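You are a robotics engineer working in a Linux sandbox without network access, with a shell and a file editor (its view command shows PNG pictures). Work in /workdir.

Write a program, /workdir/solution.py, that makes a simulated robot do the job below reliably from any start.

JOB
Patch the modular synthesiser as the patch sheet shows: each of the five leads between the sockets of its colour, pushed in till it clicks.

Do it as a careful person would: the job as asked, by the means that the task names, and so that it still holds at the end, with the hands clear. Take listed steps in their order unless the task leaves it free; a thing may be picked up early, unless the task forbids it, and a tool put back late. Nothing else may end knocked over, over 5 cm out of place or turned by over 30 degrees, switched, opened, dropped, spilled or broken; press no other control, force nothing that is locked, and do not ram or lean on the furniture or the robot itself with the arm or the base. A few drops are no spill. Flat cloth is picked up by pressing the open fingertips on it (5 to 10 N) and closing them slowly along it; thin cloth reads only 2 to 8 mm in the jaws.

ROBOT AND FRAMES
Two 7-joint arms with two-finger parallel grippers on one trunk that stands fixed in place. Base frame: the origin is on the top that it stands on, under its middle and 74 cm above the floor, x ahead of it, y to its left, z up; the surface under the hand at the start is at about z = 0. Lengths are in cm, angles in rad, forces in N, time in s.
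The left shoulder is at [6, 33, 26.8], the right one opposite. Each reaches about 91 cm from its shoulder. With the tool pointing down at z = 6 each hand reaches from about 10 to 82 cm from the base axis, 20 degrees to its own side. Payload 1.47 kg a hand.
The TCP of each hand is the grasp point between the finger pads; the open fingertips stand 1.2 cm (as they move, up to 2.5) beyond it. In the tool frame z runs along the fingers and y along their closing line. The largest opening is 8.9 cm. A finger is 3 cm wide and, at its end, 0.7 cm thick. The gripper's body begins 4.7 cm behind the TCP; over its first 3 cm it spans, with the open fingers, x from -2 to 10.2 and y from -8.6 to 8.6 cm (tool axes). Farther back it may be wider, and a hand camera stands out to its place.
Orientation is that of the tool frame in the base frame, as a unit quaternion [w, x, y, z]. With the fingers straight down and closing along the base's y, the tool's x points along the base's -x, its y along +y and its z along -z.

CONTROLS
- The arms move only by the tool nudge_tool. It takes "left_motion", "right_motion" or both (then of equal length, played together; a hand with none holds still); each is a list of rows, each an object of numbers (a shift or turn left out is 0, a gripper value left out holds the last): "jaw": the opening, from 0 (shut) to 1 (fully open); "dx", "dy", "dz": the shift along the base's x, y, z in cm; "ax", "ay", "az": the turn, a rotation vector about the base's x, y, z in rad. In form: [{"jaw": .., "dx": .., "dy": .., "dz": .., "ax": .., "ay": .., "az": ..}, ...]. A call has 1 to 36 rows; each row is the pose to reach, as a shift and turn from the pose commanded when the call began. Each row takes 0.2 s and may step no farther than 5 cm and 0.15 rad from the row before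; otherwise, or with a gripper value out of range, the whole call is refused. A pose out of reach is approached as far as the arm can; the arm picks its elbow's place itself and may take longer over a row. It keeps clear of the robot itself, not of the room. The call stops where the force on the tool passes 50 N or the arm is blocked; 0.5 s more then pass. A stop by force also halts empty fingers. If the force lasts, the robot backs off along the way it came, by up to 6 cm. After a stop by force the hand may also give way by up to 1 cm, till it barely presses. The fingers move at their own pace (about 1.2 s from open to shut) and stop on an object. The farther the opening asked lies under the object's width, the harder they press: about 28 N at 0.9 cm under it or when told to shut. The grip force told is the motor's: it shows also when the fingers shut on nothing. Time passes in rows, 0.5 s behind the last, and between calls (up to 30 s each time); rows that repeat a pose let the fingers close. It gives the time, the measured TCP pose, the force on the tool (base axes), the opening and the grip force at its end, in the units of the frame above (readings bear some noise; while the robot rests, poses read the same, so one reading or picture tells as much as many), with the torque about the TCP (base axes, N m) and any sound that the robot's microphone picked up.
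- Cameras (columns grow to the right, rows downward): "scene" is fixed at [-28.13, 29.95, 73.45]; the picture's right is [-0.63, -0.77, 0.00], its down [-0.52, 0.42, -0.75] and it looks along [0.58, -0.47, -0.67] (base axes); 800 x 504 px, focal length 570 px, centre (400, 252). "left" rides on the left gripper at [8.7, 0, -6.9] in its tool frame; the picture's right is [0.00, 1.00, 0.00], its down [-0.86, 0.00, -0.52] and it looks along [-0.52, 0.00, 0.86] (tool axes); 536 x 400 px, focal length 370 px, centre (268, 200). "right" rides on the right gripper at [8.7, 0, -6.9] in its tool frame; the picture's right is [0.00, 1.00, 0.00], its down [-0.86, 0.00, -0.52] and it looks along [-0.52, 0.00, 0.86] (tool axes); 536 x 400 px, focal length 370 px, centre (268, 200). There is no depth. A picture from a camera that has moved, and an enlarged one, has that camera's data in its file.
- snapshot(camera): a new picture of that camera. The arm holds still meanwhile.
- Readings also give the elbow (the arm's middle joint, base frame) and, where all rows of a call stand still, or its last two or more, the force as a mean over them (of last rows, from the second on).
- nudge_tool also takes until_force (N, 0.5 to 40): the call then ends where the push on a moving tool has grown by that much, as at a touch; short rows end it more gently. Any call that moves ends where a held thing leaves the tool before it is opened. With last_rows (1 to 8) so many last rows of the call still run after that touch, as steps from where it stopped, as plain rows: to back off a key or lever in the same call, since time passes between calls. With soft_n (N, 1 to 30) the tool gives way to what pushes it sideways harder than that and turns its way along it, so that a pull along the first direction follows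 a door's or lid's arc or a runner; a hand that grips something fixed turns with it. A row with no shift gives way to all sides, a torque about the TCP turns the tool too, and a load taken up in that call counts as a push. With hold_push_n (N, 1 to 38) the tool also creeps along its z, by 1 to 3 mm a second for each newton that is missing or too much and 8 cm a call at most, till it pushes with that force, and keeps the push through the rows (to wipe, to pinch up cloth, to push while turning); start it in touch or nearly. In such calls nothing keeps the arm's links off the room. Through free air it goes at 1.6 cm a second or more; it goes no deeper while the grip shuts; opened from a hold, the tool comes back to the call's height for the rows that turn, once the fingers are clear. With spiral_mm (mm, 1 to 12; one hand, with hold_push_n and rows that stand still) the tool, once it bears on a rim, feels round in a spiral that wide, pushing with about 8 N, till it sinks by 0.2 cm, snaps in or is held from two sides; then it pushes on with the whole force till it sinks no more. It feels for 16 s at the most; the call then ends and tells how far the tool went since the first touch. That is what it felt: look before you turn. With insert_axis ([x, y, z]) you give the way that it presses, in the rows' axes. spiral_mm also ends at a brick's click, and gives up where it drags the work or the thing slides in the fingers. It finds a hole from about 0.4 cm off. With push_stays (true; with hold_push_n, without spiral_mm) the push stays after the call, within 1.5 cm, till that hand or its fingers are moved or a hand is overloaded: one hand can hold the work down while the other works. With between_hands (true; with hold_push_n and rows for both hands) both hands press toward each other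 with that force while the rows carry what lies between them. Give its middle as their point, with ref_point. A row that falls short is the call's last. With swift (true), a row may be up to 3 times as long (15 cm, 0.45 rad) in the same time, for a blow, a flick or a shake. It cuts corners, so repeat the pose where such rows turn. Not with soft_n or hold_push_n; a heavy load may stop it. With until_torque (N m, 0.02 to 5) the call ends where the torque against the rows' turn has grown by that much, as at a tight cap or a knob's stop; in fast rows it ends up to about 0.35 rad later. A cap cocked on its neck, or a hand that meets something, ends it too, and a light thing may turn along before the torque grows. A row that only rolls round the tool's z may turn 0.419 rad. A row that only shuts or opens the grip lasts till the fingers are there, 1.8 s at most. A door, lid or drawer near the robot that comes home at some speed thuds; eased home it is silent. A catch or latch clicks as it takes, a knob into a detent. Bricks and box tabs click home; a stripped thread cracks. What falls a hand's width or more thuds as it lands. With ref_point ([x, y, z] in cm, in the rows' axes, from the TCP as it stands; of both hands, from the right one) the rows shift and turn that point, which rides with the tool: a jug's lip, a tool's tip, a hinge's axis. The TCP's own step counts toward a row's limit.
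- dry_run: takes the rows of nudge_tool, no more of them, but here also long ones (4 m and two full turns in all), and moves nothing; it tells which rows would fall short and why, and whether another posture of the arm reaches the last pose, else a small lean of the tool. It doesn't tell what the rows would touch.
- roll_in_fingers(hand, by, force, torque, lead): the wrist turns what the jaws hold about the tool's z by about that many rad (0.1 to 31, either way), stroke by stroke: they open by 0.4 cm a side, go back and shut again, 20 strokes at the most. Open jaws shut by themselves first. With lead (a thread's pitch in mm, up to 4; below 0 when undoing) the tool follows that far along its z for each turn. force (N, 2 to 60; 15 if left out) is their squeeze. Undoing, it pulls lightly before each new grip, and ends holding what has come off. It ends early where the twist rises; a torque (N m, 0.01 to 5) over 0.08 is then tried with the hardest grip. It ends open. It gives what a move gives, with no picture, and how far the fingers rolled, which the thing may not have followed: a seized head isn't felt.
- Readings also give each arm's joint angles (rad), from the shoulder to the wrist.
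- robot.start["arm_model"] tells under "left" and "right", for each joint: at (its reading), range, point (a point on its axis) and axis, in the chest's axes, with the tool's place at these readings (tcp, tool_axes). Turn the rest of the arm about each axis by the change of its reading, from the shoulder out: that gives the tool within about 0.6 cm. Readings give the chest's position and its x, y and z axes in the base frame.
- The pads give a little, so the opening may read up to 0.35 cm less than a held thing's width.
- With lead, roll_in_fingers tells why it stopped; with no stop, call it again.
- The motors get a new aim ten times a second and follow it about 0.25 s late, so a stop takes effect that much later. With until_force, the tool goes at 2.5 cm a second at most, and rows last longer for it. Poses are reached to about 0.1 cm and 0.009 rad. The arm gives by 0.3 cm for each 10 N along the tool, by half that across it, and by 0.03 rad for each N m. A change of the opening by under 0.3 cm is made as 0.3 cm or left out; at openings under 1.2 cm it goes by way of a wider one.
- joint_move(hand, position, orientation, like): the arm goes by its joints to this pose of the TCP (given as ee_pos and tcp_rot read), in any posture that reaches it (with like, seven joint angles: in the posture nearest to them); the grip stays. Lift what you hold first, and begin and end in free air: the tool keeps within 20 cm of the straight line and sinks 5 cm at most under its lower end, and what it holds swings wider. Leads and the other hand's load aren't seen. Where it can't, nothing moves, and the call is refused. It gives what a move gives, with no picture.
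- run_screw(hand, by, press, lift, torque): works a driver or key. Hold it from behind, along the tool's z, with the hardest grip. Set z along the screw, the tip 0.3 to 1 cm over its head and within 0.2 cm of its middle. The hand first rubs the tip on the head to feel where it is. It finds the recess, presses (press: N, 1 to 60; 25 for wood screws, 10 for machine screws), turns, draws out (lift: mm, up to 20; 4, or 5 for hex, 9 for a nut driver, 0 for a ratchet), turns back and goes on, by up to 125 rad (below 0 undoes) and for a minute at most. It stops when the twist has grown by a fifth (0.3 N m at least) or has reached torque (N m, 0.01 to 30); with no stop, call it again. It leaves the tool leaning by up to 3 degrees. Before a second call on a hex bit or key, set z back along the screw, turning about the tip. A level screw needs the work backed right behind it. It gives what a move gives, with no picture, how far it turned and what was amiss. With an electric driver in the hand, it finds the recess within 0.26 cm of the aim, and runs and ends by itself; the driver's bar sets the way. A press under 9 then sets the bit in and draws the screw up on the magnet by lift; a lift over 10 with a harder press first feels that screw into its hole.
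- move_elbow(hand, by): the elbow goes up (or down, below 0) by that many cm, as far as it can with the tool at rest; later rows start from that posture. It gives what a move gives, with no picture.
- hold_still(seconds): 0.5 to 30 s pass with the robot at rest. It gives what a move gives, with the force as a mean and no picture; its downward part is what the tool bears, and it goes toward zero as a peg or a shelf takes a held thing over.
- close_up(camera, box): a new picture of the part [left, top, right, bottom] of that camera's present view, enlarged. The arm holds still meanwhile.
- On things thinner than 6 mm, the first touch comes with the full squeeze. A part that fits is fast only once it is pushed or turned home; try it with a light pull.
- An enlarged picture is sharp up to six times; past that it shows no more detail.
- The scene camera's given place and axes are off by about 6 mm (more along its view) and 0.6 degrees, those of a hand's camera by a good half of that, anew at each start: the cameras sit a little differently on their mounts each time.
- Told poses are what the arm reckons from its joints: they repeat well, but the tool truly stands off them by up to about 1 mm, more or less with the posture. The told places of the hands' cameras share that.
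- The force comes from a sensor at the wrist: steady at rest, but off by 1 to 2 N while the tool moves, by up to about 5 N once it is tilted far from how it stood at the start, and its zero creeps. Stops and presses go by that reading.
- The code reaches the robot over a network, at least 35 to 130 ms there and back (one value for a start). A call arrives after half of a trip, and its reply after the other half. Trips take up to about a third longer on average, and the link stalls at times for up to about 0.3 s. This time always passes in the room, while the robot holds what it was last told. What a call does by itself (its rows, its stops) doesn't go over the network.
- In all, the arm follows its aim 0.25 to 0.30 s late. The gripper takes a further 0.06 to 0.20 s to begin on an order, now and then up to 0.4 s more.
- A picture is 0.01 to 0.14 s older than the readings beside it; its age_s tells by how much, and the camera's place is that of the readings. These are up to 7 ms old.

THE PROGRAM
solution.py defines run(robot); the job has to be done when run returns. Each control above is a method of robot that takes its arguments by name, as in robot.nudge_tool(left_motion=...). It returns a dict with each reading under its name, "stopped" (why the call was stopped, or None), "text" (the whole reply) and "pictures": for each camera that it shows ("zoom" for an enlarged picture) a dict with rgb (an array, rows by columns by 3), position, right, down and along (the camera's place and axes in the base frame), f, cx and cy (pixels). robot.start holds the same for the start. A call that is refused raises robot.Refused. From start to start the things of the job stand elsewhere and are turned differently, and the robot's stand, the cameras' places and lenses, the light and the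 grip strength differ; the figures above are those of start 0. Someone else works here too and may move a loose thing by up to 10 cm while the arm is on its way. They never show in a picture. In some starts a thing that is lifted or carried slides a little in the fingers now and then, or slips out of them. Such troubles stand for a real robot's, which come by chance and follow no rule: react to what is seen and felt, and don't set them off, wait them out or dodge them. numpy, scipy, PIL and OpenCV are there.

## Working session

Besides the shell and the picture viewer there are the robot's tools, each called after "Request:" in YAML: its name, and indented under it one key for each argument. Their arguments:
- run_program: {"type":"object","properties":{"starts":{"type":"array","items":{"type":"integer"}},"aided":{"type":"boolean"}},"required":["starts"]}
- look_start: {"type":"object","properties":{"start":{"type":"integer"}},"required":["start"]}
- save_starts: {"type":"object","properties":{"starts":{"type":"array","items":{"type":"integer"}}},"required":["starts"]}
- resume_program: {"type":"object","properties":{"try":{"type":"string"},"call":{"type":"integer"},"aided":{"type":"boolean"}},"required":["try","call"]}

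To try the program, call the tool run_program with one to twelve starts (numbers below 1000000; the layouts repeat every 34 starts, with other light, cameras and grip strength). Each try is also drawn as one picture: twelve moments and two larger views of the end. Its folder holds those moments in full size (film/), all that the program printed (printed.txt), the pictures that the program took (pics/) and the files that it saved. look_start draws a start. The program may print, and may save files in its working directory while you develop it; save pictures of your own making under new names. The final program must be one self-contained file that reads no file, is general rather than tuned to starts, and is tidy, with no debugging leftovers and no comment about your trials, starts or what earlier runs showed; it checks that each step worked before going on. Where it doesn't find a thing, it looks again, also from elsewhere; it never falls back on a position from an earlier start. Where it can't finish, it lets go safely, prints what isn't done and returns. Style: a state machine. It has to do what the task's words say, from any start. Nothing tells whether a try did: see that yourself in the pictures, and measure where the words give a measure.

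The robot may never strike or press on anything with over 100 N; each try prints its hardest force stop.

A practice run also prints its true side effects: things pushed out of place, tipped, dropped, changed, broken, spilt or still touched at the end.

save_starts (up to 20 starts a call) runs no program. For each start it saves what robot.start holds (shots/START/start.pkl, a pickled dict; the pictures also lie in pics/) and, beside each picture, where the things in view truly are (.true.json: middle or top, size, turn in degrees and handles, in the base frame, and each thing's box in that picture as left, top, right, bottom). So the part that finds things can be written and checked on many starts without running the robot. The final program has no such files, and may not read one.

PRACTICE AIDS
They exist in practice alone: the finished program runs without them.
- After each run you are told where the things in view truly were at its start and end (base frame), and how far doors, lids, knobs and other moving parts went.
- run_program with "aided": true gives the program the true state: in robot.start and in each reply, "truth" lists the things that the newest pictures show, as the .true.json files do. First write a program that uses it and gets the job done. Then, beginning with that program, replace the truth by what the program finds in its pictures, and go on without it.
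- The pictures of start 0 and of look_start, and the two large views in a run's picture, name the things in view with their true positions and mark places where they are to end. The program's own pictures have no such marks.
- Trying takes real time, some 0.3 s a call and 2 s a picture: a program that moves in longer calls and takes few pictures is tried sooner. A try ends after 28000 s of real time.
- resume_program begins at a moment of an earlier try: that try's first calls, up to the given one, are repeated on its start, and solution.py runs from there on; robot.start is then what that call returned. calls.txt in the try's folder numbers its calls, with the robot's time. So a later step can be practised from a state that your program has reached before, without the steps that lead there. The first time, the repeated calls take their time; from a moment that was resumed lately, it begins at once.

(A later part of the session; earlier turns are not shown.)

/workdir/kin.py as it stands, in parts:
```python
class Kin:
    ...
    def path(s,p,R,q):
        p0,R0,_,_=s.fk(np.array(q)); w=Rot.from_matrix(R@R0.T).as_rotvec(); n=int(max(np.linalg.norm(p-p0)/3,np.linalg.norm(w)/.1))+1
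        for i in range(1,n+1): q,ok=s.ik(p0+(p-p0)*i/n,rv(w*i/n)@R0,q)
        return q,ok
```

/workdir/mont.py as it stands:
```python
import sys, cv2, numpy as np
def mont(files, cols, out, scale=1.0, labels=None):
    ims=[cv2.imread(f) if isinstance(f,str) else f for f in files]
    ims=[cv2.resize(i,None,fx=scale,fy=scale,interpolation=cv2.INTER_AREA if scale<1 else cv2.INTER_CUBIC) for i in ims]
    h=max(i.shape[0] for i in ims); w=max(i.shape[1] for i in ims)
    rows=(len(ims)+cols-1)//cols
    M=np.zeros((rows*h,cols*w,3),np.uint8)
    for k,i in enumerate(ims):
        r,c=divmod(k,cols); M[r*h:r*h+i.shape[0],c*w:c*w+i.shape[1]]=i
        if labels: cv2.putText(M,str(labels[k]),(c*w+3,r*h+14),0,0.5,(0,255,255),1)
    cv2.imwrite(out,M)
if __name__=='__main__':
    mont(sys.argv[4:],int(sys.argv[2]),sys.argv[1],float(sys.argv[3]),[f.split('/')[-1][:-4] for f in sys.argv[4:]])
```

```bash
cd /workdir && cat src/h_plan.py src/j_job.py
```

```text
# ----------------------------------------------------------------- planning

PIN_JAW, BARREL_JAW, CATCH_JAW, LOOK_JAW = 2.0, 2.6, 3.4, 5.0
LIFT_Z, HANG_Z = 42.0, 52.0
# Where the free plug hangs: this far behind the holder's TCP and this far below it.
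HANG_BACK, HANG_DOWN = 11.4, 30.3
CATCH_SLANT, TAKE_SLANT = 22.0, 15.0


def pin_grip(plug, skew, tilt):
    """The pose that pinches a lying plug's pin, with the camera beyond its tip."""
    level = heading(azimuth_of(plug.axis))
    room = 0.14 + BARREL_RADIUS * (np.sin(np.radians(abs(skew))) + np.tan(np.radians(-tilt)))
    point = plug.front + room * level
    height = max(0.5, plug.along(PIN_LENGTH / 2)[2])
    return pose_at(np.r_[point[:2], height], azimuth_of(level) + skew, tilt,
                   ref=(-FINGER_HALF, 0, FINGER_REACH - min(0.48, height - 0.14)))


def side_grip(plug, skew, tilt):
    """The pose that takes a lying plug across its barrel."""
    middle = plug.along(-BARREL_LENGTH / 2)
    corner = np.r_[middle[:2], max(0.15, middle[2] - 0.48)]
    return pose_at(corner, azimuth_of(plug.axis) + skew, tilt, ref=(FINGER_HALF * np.sign(tilt), 0, FINGER_REACH))


def barrel_grip(plug, azimuth, slant, twist=0.0):
    """The pose that takes a plug from behind, slanted so that its cord passes the hand."""
    closing = heading(azimuth - 90)
    closing = turn(np.radians(twist) * plug.axis) @ unit(closing - (closing @ plug.axis) * plug.axis)
    outward = np.cross(closing, plug.axis)
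    sin, cos = np.sin(np.radians(slant)), np.cos(np.radians(slant))
    axes = np.c_[sin * plug.axis + cos * outward, closing, cos * plug.axis - sin * outward]
    ends = plug.along(-FINGER_HALF * sin - 0.25)
    return np.r_[ends - FINGER_REACH * axes[:, 2], angles_of(axes, azimuth)]


def between_pads(plug):
    """A plug in the tool's frame, once the fingers have centred it."""
    return Plug(plug.front * [1, 0, 1], plug.axis * [1, 0, 1])


def held_at(slant):
    plug = Plug(np.zeros(3), -UP)
    return plug.in_tool(barrel_grip(plug, 0, slant))


def upright(held, front, azimuth):
    """The pose that holds a plug upright with its barrel's front at a point."""
    return pose_at(front, azimuth, np.degrees(np.arctan2(held.axis[0], held.axis[2])), ref=held.front)


def backed(pose, x=0.0, y=0.0, z=0.0):
    """A pose shifted along the tool's own axes."""
    return np.r_[to_base(pose, (x, y, z)), pose[3:]]


def hanging_from(pose):
    return Plug(pose[:3] - HANG_BACK * heading(pose[3]) - HANG_DOWN * UP, -UP)


def table_approach(grip, back):
    """The poses from which a lying plug is looked at, and the grip itself."""
    return [shifted(grip, 12 * UP - back * heading(grip[3])), shifted(grip, 5.5 * UP), grip]


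def catch_approach(grip):
    """The poses from which a hanging plug is looked at, and the grip itself."""
    ahead = heading(grip[3])
    return [shifted(backed(grip, y=y), 3 * ahead + 8 * UP) for y in (-4.5, 4.5)] \
        + [shifted(grip, 3.5 * ahead + 1.5 * UP), grip]


def take_approach(grip):
    """The way to a plug in the other hand: two of its poses are for looking."""
    return [backed(grip, y=y, z=z) for y, z in ((-3, -9), (-3, -4.5), (3, -4.5), (0, -3.5), (0, 0))]


def first(options):
    return next(iter(options), None)


class Planner:
    """Chooses poses that the arms reach and that keep clear of things."""

    def __init__(self, arms, room):
        self.arms, self.room = arms, room

    def socket(self, index, height=0.0):
        return self.room.synth.to_base(SOCKETS[index], PANEL_Z + height)

    # Plugs on the table.

    def seizing(self, hand, grip, jaw):
        """The posture in which a hand begins its way to a grip on the table, or None."""
        for back in (4, 0):
            above, *down = table_approach(grip, back)
            for start, _ in self.arms.stances(hand, above, self.arms.home, down, jaw):
                return start
        return None

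    def pinch(self, holder, plug):
        """The cost of the best pinch of a lying plug's pin, its angles and its posture, or None."""
        for cost, angles in sorted((abs(skew) / 10 - tilt / 6, (skew, tilt))
                                   for skew in (0, 9, -9, 16, -16) for tilt in (0, -8)):
            start = self.seizing(holder, pin_grip(plug, *angles), PIN_JAW)
            if start is not None:
                return cost, angles, start
        return None

    def clamp(self, hand, plug):
        """The same for a grip on its barrel."""
        for cost, angles in sorted((abs(wrap(2 * skew)) / 25 + abs(tilt) / 30 + (skew > 90) / 2, (skew, tilt))
                                   for skew in (0, 12, -12, 180, 192, 168) for tilt in (0, -25, -38, -52, 25)):
            start = self.seizing(hand, side_grip(plug, *angles), BARREL_JAW)
            if start is not None:
                return cost, angles, start
        return None

    def clearing(self, hand, held, holders, others):
        """Steps that lay a held plug down where one of the holders can pinch its pin."""
        here = self.arms.pose[hand]
        plug = held.in_base(here)
        others = np.array([p.along(-d) for p in others for d in range(-1, 15, 2)] + [(0, 0, 99)])
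        options = []
        for x, aside, spin in itertools.product(range(16, 32, 3), range(-27, 28, 3), (0, 25, -25, 50, -50)):
            laid = Plug((x, plug.front[1] + aside, BARREL_RADIUS + 0.1), heading(azimuth_of(plug.axis) + spin))
            line = laid.along(np.array([[3], [0], [-3], [-6], [-9]]))
            case = box_distance(self.room.synth.to_local(line), np.r_[-CASE_HALF, -9], np.r_[CASE_HALF, 9])
            if case.min() > 3.5 and self.room.sheet_distance(line).min() > 2 and abs(laid.front[1]) < 53:
                crowding = max(0, 4.5 - ball_distance(line[:3], np.zeros(3), others, 0))
                options.append((np.linalg.norm(laid.front - plug.front) / 8 + abs(spin) / 40 + crowding, spin, laid))
        for _, spin, laid in sorted(options, key=lambda option: option[0])[:200]:
            if not any(all(self.seizing(h, shifted(pin_grip(laid, skew, 0), (-1, aside, 0)), PIN_JAW) is not None
                           for skew, aside in ((8, 1), (-8, -1))) for h in holders):
                continue
            down = pose_at(laid.front, here[3] + spin, *here[4:], ref=held.front)
            for height in (3.0, 8.0):
                steps = [shifted(here, height * UP), shifted(down, height * UP), down]
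                if self.arms.can_follow(hand, steps + [shifted(down, 12 * UP)]):
                    return steps
        raise Trouble("there is no place to lay the plug down")

    def lift(self, holder):
        """The pose to which the holder draws a lead up from the table."""
        here, shoulder = self.arms.pose[holder], self.arms.chain[holder].shoulder
        places = sorted(itertools.product((22, 18, 26, 30), here[1] + np.arange(-36, 37, 6)),
                        key=lambda p: abs(p[0] - 22) + abs(p[1] - here[1]))
        for place, share in itertools.product(places, (0, 1)):
            swing = wrap(azimuth_of(place - shoulder[:2]) - azimuth_of(here[:3] - shoulder))
            goal = np.r_[place, LIFT_Z, here[3] + share * swing, 0, 0]
            if self.arms.can_follow(holder, [goal]):
                return goal
        raise Trouble("there is no way to lift the lead")

    # Plugs in the hands.

    def azimuths(self, socket, held, mate, taken):
        """Azimuths for pushing a plug home, best first, with its cord leading toward `mate`."""
        ideal = azimuth_of(self.socket(socket) - mate)
        cords = np.array([self.socket(i, h) for i in taken for h in (1, 3, 5, 7, 9)]).reshape(-1, 3)
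        options = []
        for off in (0, 20, -20, 40, -40, 55, -55, 70, -70):
            pose = upright(held, self.socket(socket), ideal + off)
            balls = to_base(pose, HAND_BALLS[:, :3] + np.outer(HAND_BALLS[:, 4], [0, BARREL_JAW, 0]))
            gaps = np.linalg.norm(balls[:, None] - cords, axis=-1) - HAND_BALLS[:, 3:4] - 0.6
            crowding = np.maximum(0, 1.5 - gaps.min(0)).reshape(-1, 5).max(1).sum()
            options.append((abs(off) / 60 + crowding, ideal + off))
        return [azimuth for _, azimuth in sorted(options)]

    def descent(self, socket, held, azimuth, heights):
        """The poses down to a socket, and those that leave it again."""
        poses = [upright(held, self.socket(socket, height), azimuth) for height in heights]
        return poses + retreat(poses[-1])

    def carries(self, holder, socket, held, taken, q, margin=0.1):
        """Steps of both hands to the first socket, and the postures after them."""
        inserter, side = OTHER[holder], SIDE[holder]
        jaws = {holder: 0.4, inserter: BARREL_JAW}
        for azimuth in self.azimuths(socket, held, self.socket(socket) + (0, side, 0), taken):
            poses = self.descent(socket, held, azimuth, (18, 8, 0))
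            if not self.arms.trace([{inserter: pose} for pose in poses], {inserter: q[inserter]}, jaws, margin):
                continue
            for tilt, toward in itertools.product((0, 25), 90 * side + np.array([0, 20, -20, 40, -40])):
                escort = np.r_[self.socket(socket, 28.5 - tilt / 6) + 11.5 * heading(toward), toward, tilt, 0]
                steps = [{inserter: pose, holder: shifted(escort, lift * UP)}
                         for pose, lift in zip(poses, (14, 4, 0, 0, 0))]
                last = abs(wrap(toward - azimuth - 180)) <= 72 and self.arms.trace(steps, q, jaws, margin)
                if last:
                    yield steps, last
                    break

    def catches(self, holder, ends, taken, pinched):
        """The holder's pose and both postures for catching the free plug, with all that follows in reach."""
        arms, inserter, side = self.arms, OTHER[holder], SIDE[holder]
        best = np.clip(self.room.synth.origin[1] + 12 * side, -14, 22)
        escort = np.r_[self.socket(ends[0], 25) + (0, 11.5 * side, 0), 90 * side, 25, 0]
        if not any(first(self.takes(holder, ends, taken, pinched, {holder: q}))
                   for q, _ in arms.stances(holder, escort, {})):
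            return
        for aside, (azimuth, toward) in itertools.product(
                (0, -6, 6, -12, 12, -20, 20), ((-90, 90), (-65, 90), (-90, 65), (-65, 65))):
            hang = np.r_[(22, best + side * aside, HANG_Z) + HANG_BACK * heading(side * toward), side * toward, 0, 0]
            look, *then = catch_approach(barrel_grip(hanging_from(hang), side * azimuth, CATCH_SLANT))
            holding = first(arms.stances(holder, hang, arms.home))
            catching = holding and first(arms.stances(inserter, look, {holder: holding[0]}, then, CATCH_JAW))
            if catching:
                q = {holder: holding[0], inserter: catching[1]}
                carry = first(self.carries(holder, ends[0], held_at(CATCH_SLANT), taken, q, 0.25))
                if carry and first(self.takes(holder, ends, taken, pinched, carry[1])):
                    yield hang, side * azimuth, {holder: holding[0], inserter: catching[0]}

    def takes(self, holder, ends, taken, pinched, q):
        """Ways to hand the second plug over: the holder's pose, the grip's angles, the inserter's posture."""
        arms, inserter, side = self.arms, OTHER[holder], SIDE[holder]
        for twist, (away, ahead), off in itertools.product((0, 35, -35), ((10, 0), (5, 0), (10, 6)),
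                                                           (0, 20, -20, 40, -40)):
            azimuth = 90 * side + off
            place = self.socket(ends[0], 19) + away * heading(azimuth) + (ahead, 0, 0)
            offer = pose_at(place, azimuth, 30, ref=pinched.front)
            offering = arms.trace([{holder: offer}], q, {holder: 0.4}, 0.25)
            if not offering or not arms.trace([{holder: backed(offer, x=3, z=-3)}], offering):
                continue
            start, *then = take_approach(barrel_grip(pinched.in_base(offer), azimuth, TAKE_SLANT, twist))
            for begin, end in arms.stances(inserter, start, offering, then, CATCH_JAW):
                if self.second(inserter, ends, held_at(TAKE_SLANT), taken, {**arms.home, inserter: end}, 0.25):
                    yield offer, (azimuth, TAKE_SLANT, twist), begin

    def second(self, inserter, ends, held, taken, q, margin=0.1):
        """The poses on the way to the second socket, or None."""
        for azimuth in self.azimuths(ends[1], held, self.socket(ends[0]), {*taken, ends[0]}):
            poses = self.descent(ends[1], held, azimuth, (13, 7, 0))
            if self.arms.trace([{inserter: pose} for pose in poses], q, {inserter: BARREL_JAW}, margin):
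                return poses
        return None


def retreat(pose):
    """The poses by which open fingers leave a plug that stands upright."""
    ahead = heading(pose[3])
    return [shifted(pose, 2.5 * ahead + 4 * UP), shifted(pose, 2.5 * ahead + 18 * UP)]


# ------------------------------------------------------------------ the job

class State(enum.Enum):
    SURVEY = enum.auto()
    SEARCH = enum.auto()
    CHOOSE = enum.auto()
    CLEAR = enum.auto()
    PICK = enum.auto()
    CATCH = enum.auto()
    INSERT_FIRST = enum.auto()
    TAKE = enum.auto()
    INSERT_SECOND = enum.auto()
    VERIFY = enum.auto()
    RECOVER = enum.auto()
    FINISH = enum.auto()


class Job:
    """The state machine.  Each state is the method of its name, and gives the next state."""

    def __init__(self, robot):
        self.room = Room()
        self.arms = Arms(robot, self.room)
        self.eyes = Eyes(self.arms, self.room)
        self.plan = Planner(self.arms, self.room)
        self.state = State.SURVEY
        self.patch = None
        self.seated = {}
        self.lying = {colour: [] for colour in COLOURS}
        self.piles = set()
        # The lead in work: who holds and who inserts, and where its plugs sit in their hands.
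        self.colour = self.holder = self.inserter = self.ends = None
        self.target = self.pinched = self.held = None

    def run(self):
        while self.state is not State.FINISH:
            self.step()

    def step(self):
        self.state = getattr(self, self.state.name.lower())()

    def todo(self):
        """The leads that are not in yet, those with the shortest span first."""
        spans = {c: np.linalg.norm(np.subtract(*SOCKETS[ends])) for c, ends in self.patch.items()}
        return sorted((c for c, ends in self.patch.items() if any(i not in self.seated for i in ends)),
                      key=spans.get)

    def ends_for(self, holder, colour):
        """A lead's sockets in the order in which they are filled."""
        return sorted(self.patch[colour], key=lambda i: SIDE[holder] * SOCKETS[i][1])

    # Finding things.

    def survey(self):
        arms = self.arms
        arms.move({h: shifted(arms.pose[h], (-8 * (arms.pose[h][0] > 25), 0, 7)) for h in HANDS})
        for hand in HANDS:
            arms.go_home(hand)
        self.eyes.find_synth("right")
        self.patch = self.eyes.read_patch("right")
        for hand in ("right", "left"):
            self.eyes.calibrate(hand)
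            self.scan(hand)
        return State.CHOOSE

    def scan(self, hand):
        """Note the plugs that lie on one hand's side."""
        for count, view in enumerate(self.eyes.table_views(hand), 1):
            self.note(view)
            if count >= 2 and all(len(self.lying[colour]) != 1 for colour in self.todo()):
                break
        self.arms.go_home(hand)

    def note(self, view):
        found = {colour: self.eyes.lying_plugs(view, colour)[:2] for colour in self.todo()}
        self.piles |= tangles(view, found)
        for colour, plugs in found.items():
            for plug in self.lying[colour]:
                if all(np.linalg.norm(plug.front - new.front) > 2.5 for new in plugs):
                    plugs.append(plug)
            self.lying[colour] = plugs[:2]

    def choose(self):
        todo = self.todo()
        if not todo:
            return State.VERIFY
        seen = [colour for colour in todo if self.lying[colour]]
        if not seen:
            return State.SEARCH
        self.colour = min(seen, key=lambda c: sum((upper, c) in self.piles for upper in seen))
        plugs = self.lying[self.colour]
        pinched = Plug((-FINGER_HALF - 0.15, 0, FINGER_REACH - 0.5), (1, 0, 0))
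        self.holders = [h for h in HANDS
                        if first(self.plan.catches(h, self.ends_for(h, self.colour), self.seated, pinched))]
        for state, hands, grip in ((State.PICK, self.holders, self.plan.pinch), (State.CLEAR, HANDS, self.plan.clamp)):
            options = []
            for hand, plug in itertools.product(hands, plugs):
                option = None if state is State.PICK and plug.neighbours & set(todo) else grip(hand, plug)
                if option:
                    options.append((option[0] + abs(plug.front[1] - 33 * SIDE[hand]) / 40, hand, plug, *option[1:]))
            if options:
                _, self.holder, *self.target = min(options, key=lambda option: option[0])
                self.inserter, self.ends = OTHER[self.holder], self.ends_for(self.holder, self.colour)
                return state
        raise Trouble(f"the {self.colour} lead is out of reach")

    # Taking a lead from the table.

    def seize(self, grip_of, jaw):
        """Close the holder's fingers on the chosen plug.  Gives the plug in its frame, or None."""
        arms, hand, (plug, angles, posture) = self.arms, self.holder, self.target
        arms.go_home(self.inserter)
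        arms.grip(hand, LOOK_JAW)
        self.swing(hand, posture)
        above = arms.pose[hand]
        seen, like = self.eyes.refine_lying(hand, self.colour, plug)
        if seen is not None:
            arms.move({hand: table_approach(grip_of(seen, *angles), 0)[1]}, rest=1)
            seen, like = self.eyes.refine_lying(hand, self.colour, seen, [like])
        self.lying[self.colour].remove(plug)
        if seen is None:
            arms.move({hand: above}, OPENING, rest=3)
            self.note(self.eyes.look(hand))
            return None
        grip = grip_of(seen, *angles)
        arms.grip(hand, jaw)
        arms.move({hand: shifted(grip, 1.2 * UP)}, step=1.0, until_force=4)
        if arms.move({hand: grip}, step=0.15, until_force=3):
            arms.move({hand: shifted(arms.pose[hand], 0.1 * UP)})
        arms.grip(hand, 0)
        return between_pads(seen.in_tool(arms.pose[hand]))

    def swing(self, hand, posture, floor=0.0):
        if not self.arms.swing(hand, posture, floor):
            raise Trouble(f"the {hand} hand has no clear way")

    def clear(self):
        """Move a plug to where its pin can be pinched."""
        arms, hand = self.arms, self.holder
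        held = self.seize(side_grip, BARREL_JAW)
        if held is not None:
            self.expect_width(hand, 2 * BARREL_RADIUS)
            others = [p for colour in self.todo() for p in self.lying[colour]]
            *steps, down = self.plan.clearing(hand, held, self.holders, others)
            for step in steps:
                if arms.move({hand: step}, step=1.5, until_force=4):
                    raise Trouble("the lead is caught")
            arms.move({hand: down}, step=0.3, until_force=3)
            self.lying[self.colour] = [held.in_base(arms.pose[hand])]
            arms.grip(hand, BARREL_JAW)
            arms.move({hand: shifted(arms.pose[hand], 12 * UP)})
        return State.CHOOSE

    def pick(self):
        arms, hand = self.arms, self.holder
        self.pinched = self.seize(pin_grip, PIN_JAW)
        if self.pinched is None:
            return State.CHOOSE
        self.expect_width(hand, 2 * PIN_RADIUS)
        self.lying[self.colour] = []
        if arms.move({hand: shifted(arms.pose[hand], 5.5 * UP)}, step=1.5, until_force=4.5) \
                or arms.move({hand: self.plan.lift(hand)}, step=1.5, until_force=4.5):
            raise Trouble("the lead is caught")
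        return State.CATCH

    def expect_width(self, hand, width):
        if not -0.2 < self.arms.width[hand] - width < 0.15:
            raise Trouble(f"the {hand} hand does not hold the {self.colour} plug")

    # Plugging a lead in.

    def catch(self):
        """The inserter takes the plug that hangs free."""
        arms, hand = self.arms, self.inserter
        plan = first(self.plan.catches(self.holder, self.ends, self.seated, self.pinched))
        if plan is None:
            raise Trouble("there is no place to catch the plug")
        hang, azimuth, postures = plan
        self.swing(self.holder, postures[self.holder], LIFT_Z - 3)
        arms.grip(hand, LOOK_JAW)
        self.swing(hand, postures[hand])
        arms.call("hold_still", seconds=1)
        self.expect_width(self.holder, 2 * PIN_RADIUS)
        plug = hanging_from(hang)
        for looks, doubt in ((slice(0, 2), (2.2, 2.2, 0.8)), (slice(2, 3), (0.2, 0.2, 0.2))):
            poses = catch_approach(barrel_grip(plug, azimuth, CATCH_SLANT))[looks]
            plug, seen = self.eyes.plug_in_air(hand, self.colour, plug, poses, doubt, seen if looks.start else ())
        self.grasp(plug, barrel_grip(plug, azimuth, CATCH_SLANT))
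        return State.INSERT_FIRST

    def grasp(self, plug, grip):
        arms, hand = self.arms, self.inserter
        arms.grip(hand, CATCH_JAW)
        if arms.move({hand: grip}, step=1.0, until_force=4):
            raise Trouble("something is in the way of the plug")
        self.held = between_pads(plug.in_tool(arms.pose[hand]))
        arms.grip(hand, 0)
        self.expect_width(hand, 2 * BARREL_RADIUS)

    def insert_first(self):
        arms, socket = self.arms, self.ends[0]
        for steps, postures in self.plan.carries(self.holder, socket, self.held, self.seated, arms.q):
            if first(self.plan.takes(self.holder, self.ends, self.seated, self.pinched, postures)):
                break
        else:
            raise Trouble("there is no way to the socket")
        for step in steps[:2]:
            arms.move(step, step=2.5)
        if not self.insert(socket, {self.holder: steps[2][self.holder]}):
            return State.INSERT_FIRST
        return State.TAKE

    def take(self):
        """The inserter takes the second plug over from the holder."""
        arms, holder, hand = self.arms, self.holder, self.inserter
        plan = first(self.plan.takes(holder, self.ends, self.seated, self.pinched, arms.q))
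        if plan is None:
            raise Trouble("there is no place to hand the plug over")
        offer, angles, posture = plan
        arms.move({holder: offer}, step=2.5)
        plug = self.pinched.in_base(arms.pose[holder])
        self.room.cord = np.array([self.plan.socket(self.ends[0], z) for z in range(4, 20, 2)]
                                  + [plug.along(-d) for d in (0, 2, 4)])
        self.swing(hand, posture)
        self.room.cord = np.zeros((0, 3))
        arms.grip(hand, LOOK_JAW)
        self.expect_width(holder, 2 * PIN_RADIUS)
        plug, _ = self.eyes.plug_in_air(hand, self.colour, plug, take_approach(barrel_grip(plug, *angles))[1:3],
                                        (0.35, 0.35, 0.35))
        *_, near, grip = take_approach(barrel_grip(plug, *angles))
        arms.move({hand: near})
        self.grasp(plug, grip)
        arms.grip(holder, PIN_JAW)
        arms.move({holder: backed(arms.pose[holder], x=3, z=-3)}, step=1.5)
        arms.go_home(holder)
        return State.INSERT_SECOND

    def insert_second(self):
        arms, hand = self.arms, self.inserter
        poses = self.plan.second(hand, self.ends, self.held, self.seated, arms.q)
        if poses is None:
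            raise Trouble("there is no way to the socket")
        for pose in poses[:2]:
            arms.move({hand: pose}, step=2.0)
        return State.CHOOSE if self.insert(self.ends[1], {}) else State.INSERT_SECOND

    def insert(self, socket, escort):
        """Push the held plug home from above its socket.  False if the synthesiser had moved."""
        arms, hand = self.arms, self.inserter
        azimuth = arms.pose[hand][3]
        self.expect_width(hand, 2 * BARREL_RADIUS)
        view = self.eyes.look(hand)
        if not self.eyes.follow_synth(view, self.seated):
            if not self.eyes.place_synth(view, 0.3):
                raise Trouble("the synthesiser has moved")
            return False
        self.held, _, like = self.eyes.held_plug(hand, self.colour, self.held)
        arms.move({hand: upright(self.held, self.plan.socket(socket, PIN_LENGTH + 1.3), azimuth), **escort},
                  step=1.5, rest=1)
        self.held, view, _ = self.eyes.held_plug(hand, self.colour, self.held, [like])
        mouth = self.eyes.socket_place(view, socket)
        arms.move({hand: upright(self.held, mouth + (PIN_LENGTH + 0.3) * UP, azimuth)}, step=0.3, until_force=3)
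        if not self.push(mouth):
            raise Trouble(f"the {self.colour} plug does not go in")
        self.seated[socket] = self.colour
        self.room.cord_height = 20.0
        arms.grip(hand, BARREL_JAW)
        for pose in retreat(arms.pose[hand]):
            arms.move({hand: pose}, step=1.5)
        return True

    def push(self, mouth):
        """Feel for the socket and push till the plug clicks.  Tells whether it did."""
        arms, hand = self.arms, self.inserter
        press = {"hold_push_n": 20, "insert_axis": [0, 0, -1]}
        reply = arms.call("nudge_tool", **{hand + "_motion": [{}] * 5}, spiral_mm=5, **press)
        return "snap" in reply["text"]

    def verify(self):
        return State.FINISH


def run(robot):
    Job(robot).run()
```

```bash
cd /workdir && cat dv.py && ls runs | tail -5 && ls runs/017_start21 | head -60 | tr '\n' ' '; du -sh runs/* | sort -h | tail -3
```

```text
import pickle,sys,time,glob,os,json
for _f in sorted(glob.glob('/workdir/src/[a-z]_*.py')): exec(compile(open(_f).read(),_f,'exec'))
from mont import mont
np.set_printoptions(precision=2,suppress=True,linewidth=170)
def load(f,mount=np.zeros(6)):
    d=pickle.load(open(f,'rb')); p=list(d['pictures'].values())[0]
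    v=View(p,d.get('hand'),d.get('mount',mount),d.get('cast')); v.d=d; v.file=f; return v
def bgr(v): return np.clip(v.rgb if hasattr(v,'rgb') else v,0,255).astype(np.uint8)[...,::-1].copy()
def pt(p,k=1): return tuple(int(round(x*k)) for x in p)
def draw(im,v,p,c=(255,0,255),k=1):
    px,_=outline_pixels(v,p.front[None],p.axis[None])
    for q in px[0]: cv2.circle(im,pt(q+.5-.5/k,k),1 if k>1 else 0,c,-1)
    return im
def crop(v,p,size=3.2,out=200,extra=()):
    c=v.project(p.along(-.9)); r=size*v.scale(p.front); k=out/(2*r)
    M=np.array([[k,0,out/2-k*c[0]],[0,k,out/2-k*c[1]]]); im=cv2.warpAffine(bgr(v),M,(out,out),flags=cv2.INTER_CUBIC)
    for pl,col in ((p,(255,0,255)),)+tuple((e,(255,255,0)) for e in extra):
        px,_=outline_pixels(v,pl.front[None],pl.axis[None])
        for q in px[0]: cv2.circle(im,pt(M@np.r_[q,1]),1,col,-1)
    return im
013_start7
014_start0
015_start0
016_start21
017_start21
calls.txt film film.png job000.pk job047.pk job059.pk job075.pk job087.pk job10004.pk job10012.pk job10020.pk job10028.pk job10036.pk job1004.pk job10044.pk job10052.pk job10060.pk job10068.pk job10076.pk job10084.pk job10092.pk job10100.pk job10108.pk job10116.pk job1012.pk job10124.pk job10132.pk job10140.pk job10148.pk job10156.pk job10164.pk job10172.pk job10180.pk job10188.pk job10196.pk job1020.pk job10204.pk job10212.pk job10220.pk job10228.pk job10236.pk job10244.pk job10252.pk job10260.pk job10268.pk job10276.pk job1028.pk job10284.pk job10292.pk job103.pk job10300.pk job10308.pk job10316.pk job10324.pk job10332.pk job10340.pk job10348.pk job10356.pk job1036.pk job10364.pk 25M	runs/010_start2
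36M	runs/011_start2
19G	runs/017_start21
```

```bash
cd /workdir && python - <<'E'
import os,re,glob
d='runs/017_start21'
n=0
for f in glob.glob(d+'/*')+glob.glob(d+'/pics/*'):
    b=os.path.basename(f)
    m=re.match(r'(?:job|v)?(\d+)',b)
    if m and int(m.group(1))>135 and os.path.isfile(f): os.remove(f); n+=1
print(n)
E
du -sh runs/017_start21; ls runs/017_start21 | tr '\n' ' '; ls runs/017_start21/pics | tr '\n' ' '; head -50 runs/017_start21/log.txt | cut -c1-220
```

```text
28228
84M	runs/017_start21
calls.txt film film.png job000.pk job047.pk job059.pk job075.pk job087.pk job103.pk job115.pk job124.pk job132.pk log.txt pics printed.txt solution.py v010_survey_None.pkl v012_survey_None.pkl v014_survey_None.pkl v016_survey_None.pkl v018_survey_None.pkl v020_survey_None.pkl v022_survey_None.pkl v024_survey_None.pkl v027_survey_None.pkl v033_survey_None.pkl v035_survey_None.pkl v037_survey_None.pkl v039_survey_None.pkl v041_survey_None.pkl v043_survey_None.pkl v045_survey_None.pkl v050_pick_red.pkl v052_pick_red.pkl v067_catch_red.pkl v069_catch_red.pkl v071_catch_red.pkl v078_insert_first_red.pkl v079_insert_first_red.pkl v081_insert_first_red.pkl v092_take_red.pkl v094_take_red.pkl v106_insert_second_red.pkl v107_insert_second_red.pkl v109_insert_second_red.pkl v119_pick_white.pkl v121_pick_white.pkl v123_pick_white.pkl v127_pick_white.pkl v129_pick_white.pkl v131_pick_white.pkl v135_pick_white.pkl 000_left.json 000_left.png 000_right.json 000_right.png 000_scene.json 000_scene.png 012_right.json 012_right.png 015_right.json 015_right.png 017_right.json 017_right.png 019_right.json 019_right.png 022_right.json 022_right.png 024_right.json 024_right.png 027_right.json 027_right.png 030_right.json 030_right.png 033_right.json 033_right.png 041_left.json 041_left.png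 043_left.json 043_left.png 046_left.json 046_left.png 048_left.json 048_left.png 051_left.json 051_left.png 054_left.json 054_left.png 056_left.json 056_left.png 063_zoom.json 063_zoom.png 065_zoom.json 065_zoom.png 075_scene.json 075_scene.png 084_zoom.json 084_zoom.png 087_zoom.json 087_zoom.png 089_zoom.json 089_zoom.png 094_scene.json 094_scene.png 097_left.json 097_left.png 098_zoom.json 098_zoom.png 100_zoom.json 100_zoom.png 108_scene.json 108_scene.png 114_zoom.json 114_zoom.png 116_zoom.json 116_zoom.png 126_scene.json 126_scene.png 129_left.json 129_left.png 130_zoom.json 130_zoom.png 132_zoom.json 132_zoom.png SURVEY #0 t=0 real=0 None None 
   [ 25.43 -10.96   0.  ] -8.242987522848786 {('red', 'green')} {'red': [([32.0, -37.0], 'green'), ([32.0, -33.0],)], 'yellow': [([30.0, 17.0],), ([30.0, 13.0],)], 'green': [([22.0, -44.0],), ([24.0, -48.0],)], 'blue': [
CHOOSE #47 t=84 real=93 None None 
PICK #47 t=84 real=93 red right (0, 0)
   #50 refine_lying 0.67 [ 32.09 -32.57   0.61] [-1.   -0.06  0.07] err [-0.01 -0.01 -0.06] tilt 94/90
   #52 refine_lying 0.70 [ 32.11 -32.5    0.59] [-1.   -0.02  0.09] err [ 0.01  0.01 -0.09] tilt 95/90
CATCH #59 t=117 real=143 red right 
   #69 plug_in_air 0.72 [ 23.27 -14.11  21.73] [ 0.06 -0.08 -1.  ] err [ 0.01 -0.24  0.03] tilt 6/4
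   #71 plug_in_air 0.73 [ 23.3  -14.15  21.71] [ 0.08 -0.1  -0.99] err [ 0.03 -0.26  0.  ] tilt 7/4
INSERT_FIRST #75 t=138 real=178 red right 
   #79 held_plug 0.55 [0.   0.03 3.5 ] [ 0.34 -0.01  0.94] err [ 0.03 -0.01 -0.19] tilt 2/3
   #81 held_plug 0.54 [-0.09  0.02  3.61] [ 0.33 -0.01  0.94] err [-0.04  0.04 -0.12] tilt 0/5
   #83 stopped in row 5 (left hand): it sank and bears again, or is held from two sides; the commanded pose is now th ['heard: snap'] [('left', [27.64, 2.96, 8.09], [-0.1, 0.3, 0.7], 1.16)]
TAKE #87 t=160 real=231 red right 
   #94 plug_in_air 0.78 [27.63 -9.04 23.66] [-0.02 -0.88 -0.47] err [ 0.05 -0.35 -0.11] tilt 62/60
INSERT_SECOND #103 t=184 real=273 red right 
   #107 held_plug 0.53 [-0.13 -0.03  3.15] [0.22 0.01 0.97] err [-0.17 -0.07  0.22] tilt 2/1
   #109 held_plug 0.56 [-0.16 -0.05  3.19] [0.24 0.01 0.97] err [-0.13 -0.07  0.23] tilt 1/1
   #111 stopped in row 5 (left hand): it sank and bears again, or is held from two sides; the commanded pose is now th ['heard: snap'] [('left', [26.84, -4.08, 7.66], [-0.3, -1.5, 1.1], 1.16)]
CHOOSE #115 t=204 real=306 red right 
PICK #115 t=204 real=306 white left (0, 0)
   #119 refine_lying 0.71 [32.12 32.28  0.43] [-0.93  0.36  0.04] err [ 0.45 -0.25 -0.21] tilt 92/90
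   refine_lying none
CHOOSE #124 t=217 real=321 white left 
PICK #124 t=217 real=321 white left (0, 0)
   #127 refine_lying 0.73 [32.08 32.28  0.41] [-0.93  0.36  0.04] err [ 0.42 -0.25 -0.22] tilt 92/90
   refine_lying none
CHOOSE #132 t=224 real=330 white left 
PICK #132 t=224 real=330 white left (0, 0)
   #135 refine_lying 0.68 [32.1  32.29  0.45] [-0.93  0.37  0.04] err [ 0.43 -0.24 -0.18] tilt 92/90
   refine_lying none
CHOOSE #140 t=231 real=338 white left 
PICK #140 t=231 real=338 white left (0, 0)
   #143 refine_lying 0.73 [32.09 32.28  0.38] [-0.93  0.37  0.02] err [ 0.42 -0.25 -0.24] tilt 91/90
   refine_lying none
CHOOSE #148 t=238 real=346 white left 
PICK #148 t=238 real=347 white left (0, 0)
   #151 refine_lying 0.70 [32.08 32.31  0.41] [-0.93  0.37  0.03] err [ 0.42 -0.22 -0.22] tilt 92/90
   refine_lying none
CHOOSE #156 t=246 real=354 white left 
PICK #156 t=246 real=355 white left (0, 0)
   #159 refine_lying 0.70 [32.11 32.3   0.46] [-0.93  0.37  0.06] err [ 0.44 -0.23 -0.19] tilt 93/90
   refine_lying none
CHOOSE #164 t=253 real=363 white left 
PICK #164 t=253 real=363 white left (0, 0)
   #167 refine_lying 0.74 [32.12 32.29  0.32] [-0.93  0.37  0.03] err [ 0.46 -0.24 -0.3 ] tilt 91/90
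   refine_lying none
CHOOSE #172 t=260 real=372 white left 
PICK #172 t=260 real=372 white left (0, 0)
   #175 refine_lying 0.71 [32.11 32.28  0.39] [-0.93  0.37  0.03] err [ 0.45 -0.25 -0.24] tilt 92/90
```

```bash
cd /workdir && cat src/d_synth.py src/e_sheet.py; cat t15.py all15.sh t13.py | head -120
```

```text
# -------------------------------------------------- finding the synthesiser

def level_grid(x_range, y_range, z, density):
    """Points of a level plane, as an image with x along its rows."""
    xs = np.arange(x_range[0], x_range[1], 1 / density)
    ys = np.arange(y_range[0], y_range[1], 1 / density)
    return np.stack(np.broadcast_arrays(xs[:, None], ys[None], z), -1)


def polar_grid(radius, density):
    n = int(radius * density)
    x, y = np.mgrid[-n:n + 1, -n:n + 1] / density
    return np.hypot(x, y), np.arctan2(y, x)


def mean_under(image, weights):
    return cv2.filter2D(image, -1, (weights / weights.sum()).astype(np.float32),
                        borderType=cv2.BORDER_REPLICATE)


def ring_contrast(grey, density, inner=0.33, outer=0.62):
    """How much darker than all around it a ring is, for each place of an image."""
    r, angle = polar_grid(outer + 0.45, density)
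    ring = (r >= inner) & (r < outer - 0.03)
    around = (r > outer + 0.05) & (r < outer + 0.38)
    contrasts = []
    for middle in np.arange(4) * np.pi / 2:
        quarter = np.cos(angle - middle) > 0.6
        light = mean_under(grey, around & quarter)
        contrasts.append((light - mean_under(grey, ring & quarter)) / (light + 15))
    return np.min(contrasts, 0)


def search_synth(view):
    """The rough frame of the synthesiser from its pattern of sockets and knobs, and a score."""
    density = 6
    grid = level_grid((4, 46), (-52, 38), PANEL_Z, density)
    maps = []
    for lift, inner, outer, spread in ((0.0, 0.3, 0.62, 3), (0.9, 0.0, 0.9, 5)):
        points = grid + lift * UP
        contrast = ring_contrast(view.sample(points).mean(-1), density, inner, outer)
        contrast = np.clip(contrast, 0, 0.3) * view.shows(points, 3)
        maps.append(cv2.GaussianBlur(cv2.dilate(contrast, np.ones((spread, spread))), (0, 0), 1))
    best = (0.0, None)
    for yaw in np.arange(-45, 45.1, 1.0):
        frame = Frame(0, 0, yaw)
        total = sum(np.roll(layer, -np.round(spot[:2] * density).astype(int), (0, 1))
                    for layer, spots in zip(maps, (SOCKETS, KNOBS)) for spot in frame.to_base(spots))
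        i, j = np.unravel_index(total.argmax(), total.shape)
        if total[i, j] > best[0]:
            best = (total[i, j], Frame(*grid[i, j, :2], yaw))
    return best[1], best[0] / (0.3 * (len(SOCKETS) + len(KNOBS)))


def peak_of(score):
    """The place of an image's highest value, finer than a pixel."""
    i, j = np.unravel_index(score[1:-1, 1:-1].argmax(), np.subtract(score.shape, 2))
    near = score[i:i + 3, j:j + 3]
    fine = [0.5 * (a - c) / min(a - 2 * b + c, -1e-9) for a, b, c in (near[:, 1], near[1])]
    return np.array([i + 1, j + 1]) + np.clip(fine, -1, 1)


def spot_rings(view, frame, reach=0.9):
    """The pixels of those sockets that a picture shows free near their expected places."""
    density, found = 20, {}
    half = reach + 1.1
    r, _ = polar_grid(1.0, density)
    for index, centre in enumerate(frame.to_base(SOCKETS, PANEL_Z)):
        if not view.shows(centre, 0.9 * view.scale(centre)) or view.scale(centre) < 6:
            continue
        grid = centre + level_grid((-half, half), (-half, half), 0.0, density)
        grey = view.sample(grid).mean(-1)
        contrast = ring_contrast(grey, density)[22:-22, 22:-22]
        if contrast.max() < 0.25:
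            continue
        edge = mean_under(grey, (r > 0.62) & (r < 0.87)) - mean_under(grey, (r > 0.37) & (r < 0.62))
        edge = cv2.GaussianBlur(edge, (0, 0), 1.0)[22:-22, 22:-22]
        place = peak_of(np.where(ndimage.maximum_filter(contrast, 7) == contrast.max(), edge, 0))
        found[index] = view.project(grid[22, 22] + np.r_[place / density, 0])
    return found


def fit_synth(sightings, frame, mounts=None):
    """Fit the frame to (view, rings) pairs; with `mounts` also the cameras' mounts.

    Gives the frame, the mounts and the number of rings that agree.
    """
    cameras = sorted(mounts or ())
    spread = np.array([0.35] * 3 + [0.007] * 3)

    def misses(values):
        sockets = Frame(*values[:3]).to_base(SOCKETS, PANEL_Z)
        parts = []
        for view, rings in sightings:
            if cameras:
                view.correct(values[3:].reshape(-1, 6)[cameras.index(view.camera)] * spread)
            for index, pixel in rings.items():
                parts.append((view.project(sockets[index]) - pixel) / view.scale(sockets[index]))
        return np.reshape(parts, (-1, 2))

    start = np.concatenate([frame.origin[:2], [frame.yaw]] + [mounts[c] / spread for c in cameras])
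    values = least_squares(lambda v: np.r_[misses(v).ravel() / 0.08, 0.5 * v[3:]], start,
                           loss="soft_l1").x
    agreeing = int((np.linalg.norm(misses(values), axis=1) < 0.2).sum())
    return Frame(*values[:3]), dict(zip(cameras, values[3:].reshape(-1, 6) * spread)), agreeing


# -------------------------------------------------- reading the patch sheet

# The spots of the sheet's diagram: how far up its face, and how far to the left.
SHEET_SPOTS = np.c_[SOCKETS[:, 0] + 19.7, SOCKETS[:, 1]]
# The inks, as shares of the paper's red, green and blue.
INKS = {"red": (0.85, 0.22, 0.2), "yellow": (1.0, 0.8, 0.17), "green": (0.27, 0.65, 0.38),
        "blue": (0.2, 0.43, 0.88), "white": (1.0, 1.0, 1.0), None: (0.2, 0.2, 0.23)}


def on_sheet(places, spots):
    """Where spots of the face lie, for sheets at places (x, y, yaw)."""
    places = np.asarray(places, float)[..., None, :]
    c, s = np.cos(np.radians(places[..., 2])), np.sin(np.radians(places[..., 2]))
    back, left = spots[:, 0] * np.sin(SHEET_LEAN), spots[:, 1]
    return np.stack(np.broadcast_arrays(places[..., 0] + c * back - s * left,
                                        places[..., 1] + s * back + c * left,
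                                        spots[:, 0] * np.cos(SHEET_LEAN)), -1)


def read_sheet(view):
    """The sheet's frame and the two sockets of each colour, or None."""
    density = 0.95 * view.scale(view.place + view.axes[:, 2] * (42 - view.place[0]) / view.axes[0, 2])
    logs = np.log(view.rgb + 15)
    r, angle = polar_grid(1.4, density)
    middle = mean_under(logs, r < 0.5)
    steps = [np.linalg.norm(middle - mean_under(logs, (r > 0.9) & (r < 1.3) & (np.cos(angle - a) > 0.8)),
                            axis=-1) for a in np.arange(6) * np.pi / 3]
    discs = np.minimum(np.sort(steps, 0)[1], 0.4)

    place = np.array([38.0, -5.0, 0.0])
    for spans, pitch in (((12, 36, 20), (0.7, 0.4, 2.5)), ((1.0, 0.6, 3), (0.15, 0.1, 0.5))):
        places = place + np.stack(np.meshgrid(*[np.arange(-a, a + b, b) for a, b in zip(spans, pitch)]),
                                  -1).reshape(-1, 3)
        spots = on_sheet(places, SHEET_SPOTS)
        scores = (view.sample(spots, discs) * view.shows(spots, 3)).mean(1)
        place = places[scores.argmax()]
    if scores.max() < 0.27:
        return None

    smooth = cv2.GaussianBlur(view.rgb, (0, 0), 0.15 * density)
    margins = on_sheet(place, np.array([(s, y) for s in (13.5, 15, 16.5) for y in (-17, 17)]))
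    paper = np.percentile(view.sample(margins, smooth), 70, axis=0)
    seen = np.log((view.sample(on_sheet(place, SHEET_SPOTS), smooth) + 15) / (paper + 15))
    inks = np.log((np.array(list(INKS.values())) * paper + 15) / (paper + 15))
    change = seen[:, None] - inks
    change -= 0.5 * change.mean(-1, keepdims=True)
    names = [list(INKS)[i] for i in np.linalg.norm(change, axis=-1).argmin(1)]
    patch = {colour: [i for i, name in enumerate(names) if name == colour] for colour in COLOURS}
    if any(len(ends) != 2 for ends in patch.values()):
        return None
    return Frame(*place), patch
from t13 import *
import traceback
class Kin(Fake):
    def __init__(s,n):
        super().__init__(n); s.t=0; s.calls=0; s.mingap=9; s.job=None
    def bind(s,a): s.a=a; s.q=dict(a.q); s.w=dict(a.width)
    def reply(s):
        r=dict(stopped=None,text='heard: snap',time=s.t); s.calls+=1
        for h in HANDS:
            p,R=s.a.chain[h].forward(s.q[h])[:2]; x,y,z,w=Rotation.from_matrix(R).as_quat()
            r.update({h+'_ee_pos':p,h+'_tcp_rot':[w,x,y,z],h+'_joint angles':s.q[h],h+'_grip_width':s.w[h],h+'_wrist_force':[0,0,0]})
        return r
    def hold_still(s,seconds): s.t+=seconds; return s.reply()
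    def joint_move(s,hand,position,orientation,like):
        s.t+=.9+1.12*np.abs(s.q[hand]-like).max(); q=np.array(like); p,R=s.a.chain[hand].forward(q)[:2]
        s.q[hand]=s.a.chain[hand].solve(np.r_[p,angles_of(R)],q+np.random.normal(0,.02,7)*[1,0,1,0,1,0,1]); return s.reply()
    def nudge_tool(s,left_motion=None,right_motion=None,**k):
        M={h:m for h,m in(('left',left_motion),('right',right_motion)) if m}; base={h:s.a.chain[h].forward(s.q[h])[:2] for h in M}
        n=len(list(M.values())[0]); s.t+=.2*n+.6
        for i in range(n):
            for h,m in M.items():
                r=m[i]; g=lambda *ks:np.array([r.get(k,0.) for k in ks]); p,R=base[h]
                q=s.a.chain[h].solve(np.r_[p+g('dx','dy','dz'),angles_of(turn(g('ax','ay','az'))@R)],s.q[h])
                if q is None or s.a.chain[h].slack(q)<0: return s.reply()
                s.q[h]=q
                if 'jaw' in r: s.w[h]=r['jaw']*OPENING or (.35 if s.job.state is State.PICK else 1.15)
            if s.calls: s.mingap=min(s.mingap,s.a.gap(s.q,True,s.w,M))
        return s.reply()
class FakeEyes(Eyes):
    def find_synth(s,h): s.arms.travel(h,camera_pose([24,-7,PANEL_Z],50,0,-22)); s.room.synth=Frame(*s.l['synth'])
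    def read_patch(s,h): s.arms.travel(h,camera_pose([42,s.room.synth.origin[1],16],34,180,28)); s.room.sheet=Frame(*(s.l['sheet'] or (38,s.l['synth'][1],0))); return PATCH
    def calibrate(s,h): pass
    def look(s,*a): return None
    def follow_synth(s,*a): return True
    def refine_lying(s,h,c,p,e=()): return p,None
    def plug_in_air(s,h,c,g,poses,d,e=()):
        for p in poses: s.arms.move({h:p})
        return g,[]
    def held_plug(s,h,c,held,e=()): return held,None,None
    def socket_place(s,v,i): return s.room.synth.to_base(SOCKETS[i],PANEL_Z)
class FakeJob(Job):
    def note(s,v): pass
    def search(s): return State.FINISH
def sim(n):
    np.random.seed(n)
    r=Kin(n); j=FakeJob(r); r.bind(j.arms); r.job=j; j.eyes=FakeEyes(j.arms,j.room); j.eyes.l=L[n]
    j.lying.update({c:[Plug(p+.9*heading(az),heading(az)) for p,az in ps] for c,ps in L[n]['plugs'].items()}); out=''; t=time.time()
    try:
        for i in range(60):
            if j.state is State.FINISH: break
            if j.state in(State.PICK,State.CLEAR): out+=' %s%s%s%s'%('*' if j.state is State.CLEAR else '',j.colour[0],j.holder[0].upper(),'' if j.target[1]==(0,0) else '%d/%d'%j.target[1])
            j.step()
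    except Trouble as e: out+=' !! %s %s @%d'%(j.state.name,e,[f.lineno for f in traceback.extract_tb(e.__traceback__) if 'j_job' in f.filename][-1])
    print('%2d'%n,out,'| %ds %dc gap %.1f cpu %.0f'%(r.t,r.calls,r.mingap,time.time()-t),flush=True); return j
if __name__=='__main__':
    for n in eval(sys.argv[1]): sim(n)
export OMP_NUM_THREADS=1 OPENBLAS_NUM_THREADS=1; python t15.py "range(0,34,2)" > tmp/o0 & python t15.py "range(1,34,2)" > tmp/o1; wait; sort -n tmp/o0 tmp/o1
from dv import *
L=pickle.load(open('tmp/layouts.pkl','rb'))
PATCH=dict(red=[0,1],yellow=[2,7],green=[4,8],blue=[3,6],white=[9,10])
class Fake:
    class Refused(Exception): pass
    def __init__(s,n): s.start=pickle.load(open(f'shots/{n}/start.pkl','rb'))
def setup(n):
    room=Room(); a=Arms(Fake(n),room); l=L[n]; room.synth=Frame(*l['synth']); room.sheet=Frame(*(l['sheet'] or (38,l['synth'][1],0)))
    return a,room,Planner(a,room),{c:[Plug(p+.9*heading(az),heading(az)) for p,az in ps] for c,ps in l['plugs'].items()}
if __name__=='__main__':
  for n in range(int(sys.argv[1]),34,2):
    a,room,P,plugs=setup(n); t=time.time(); out=[]; taken=[]
    for c in('red','white','yellow','green','blue'):
        txt=c[0]+':'
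        for h in HANDS:
            ends=sorted(PATCH[c],key=lambda i:SIDE[h]*SOCKETS[i][1])
            pk=[x for x in (P.pick(h,p) for p in plugs.get(c,[])) if x]
            fit=P.lead_fits(h,ends,taken)
            txt+=(h[0].upper() if fit else h[0])+('%.1f'%min(pk)[0] if pk else '---')
        out.append(txt); taken+=PATCH[c]
    print('%2d'%n,' '.join(out),'%.0fs'%(time.time()-t))
```

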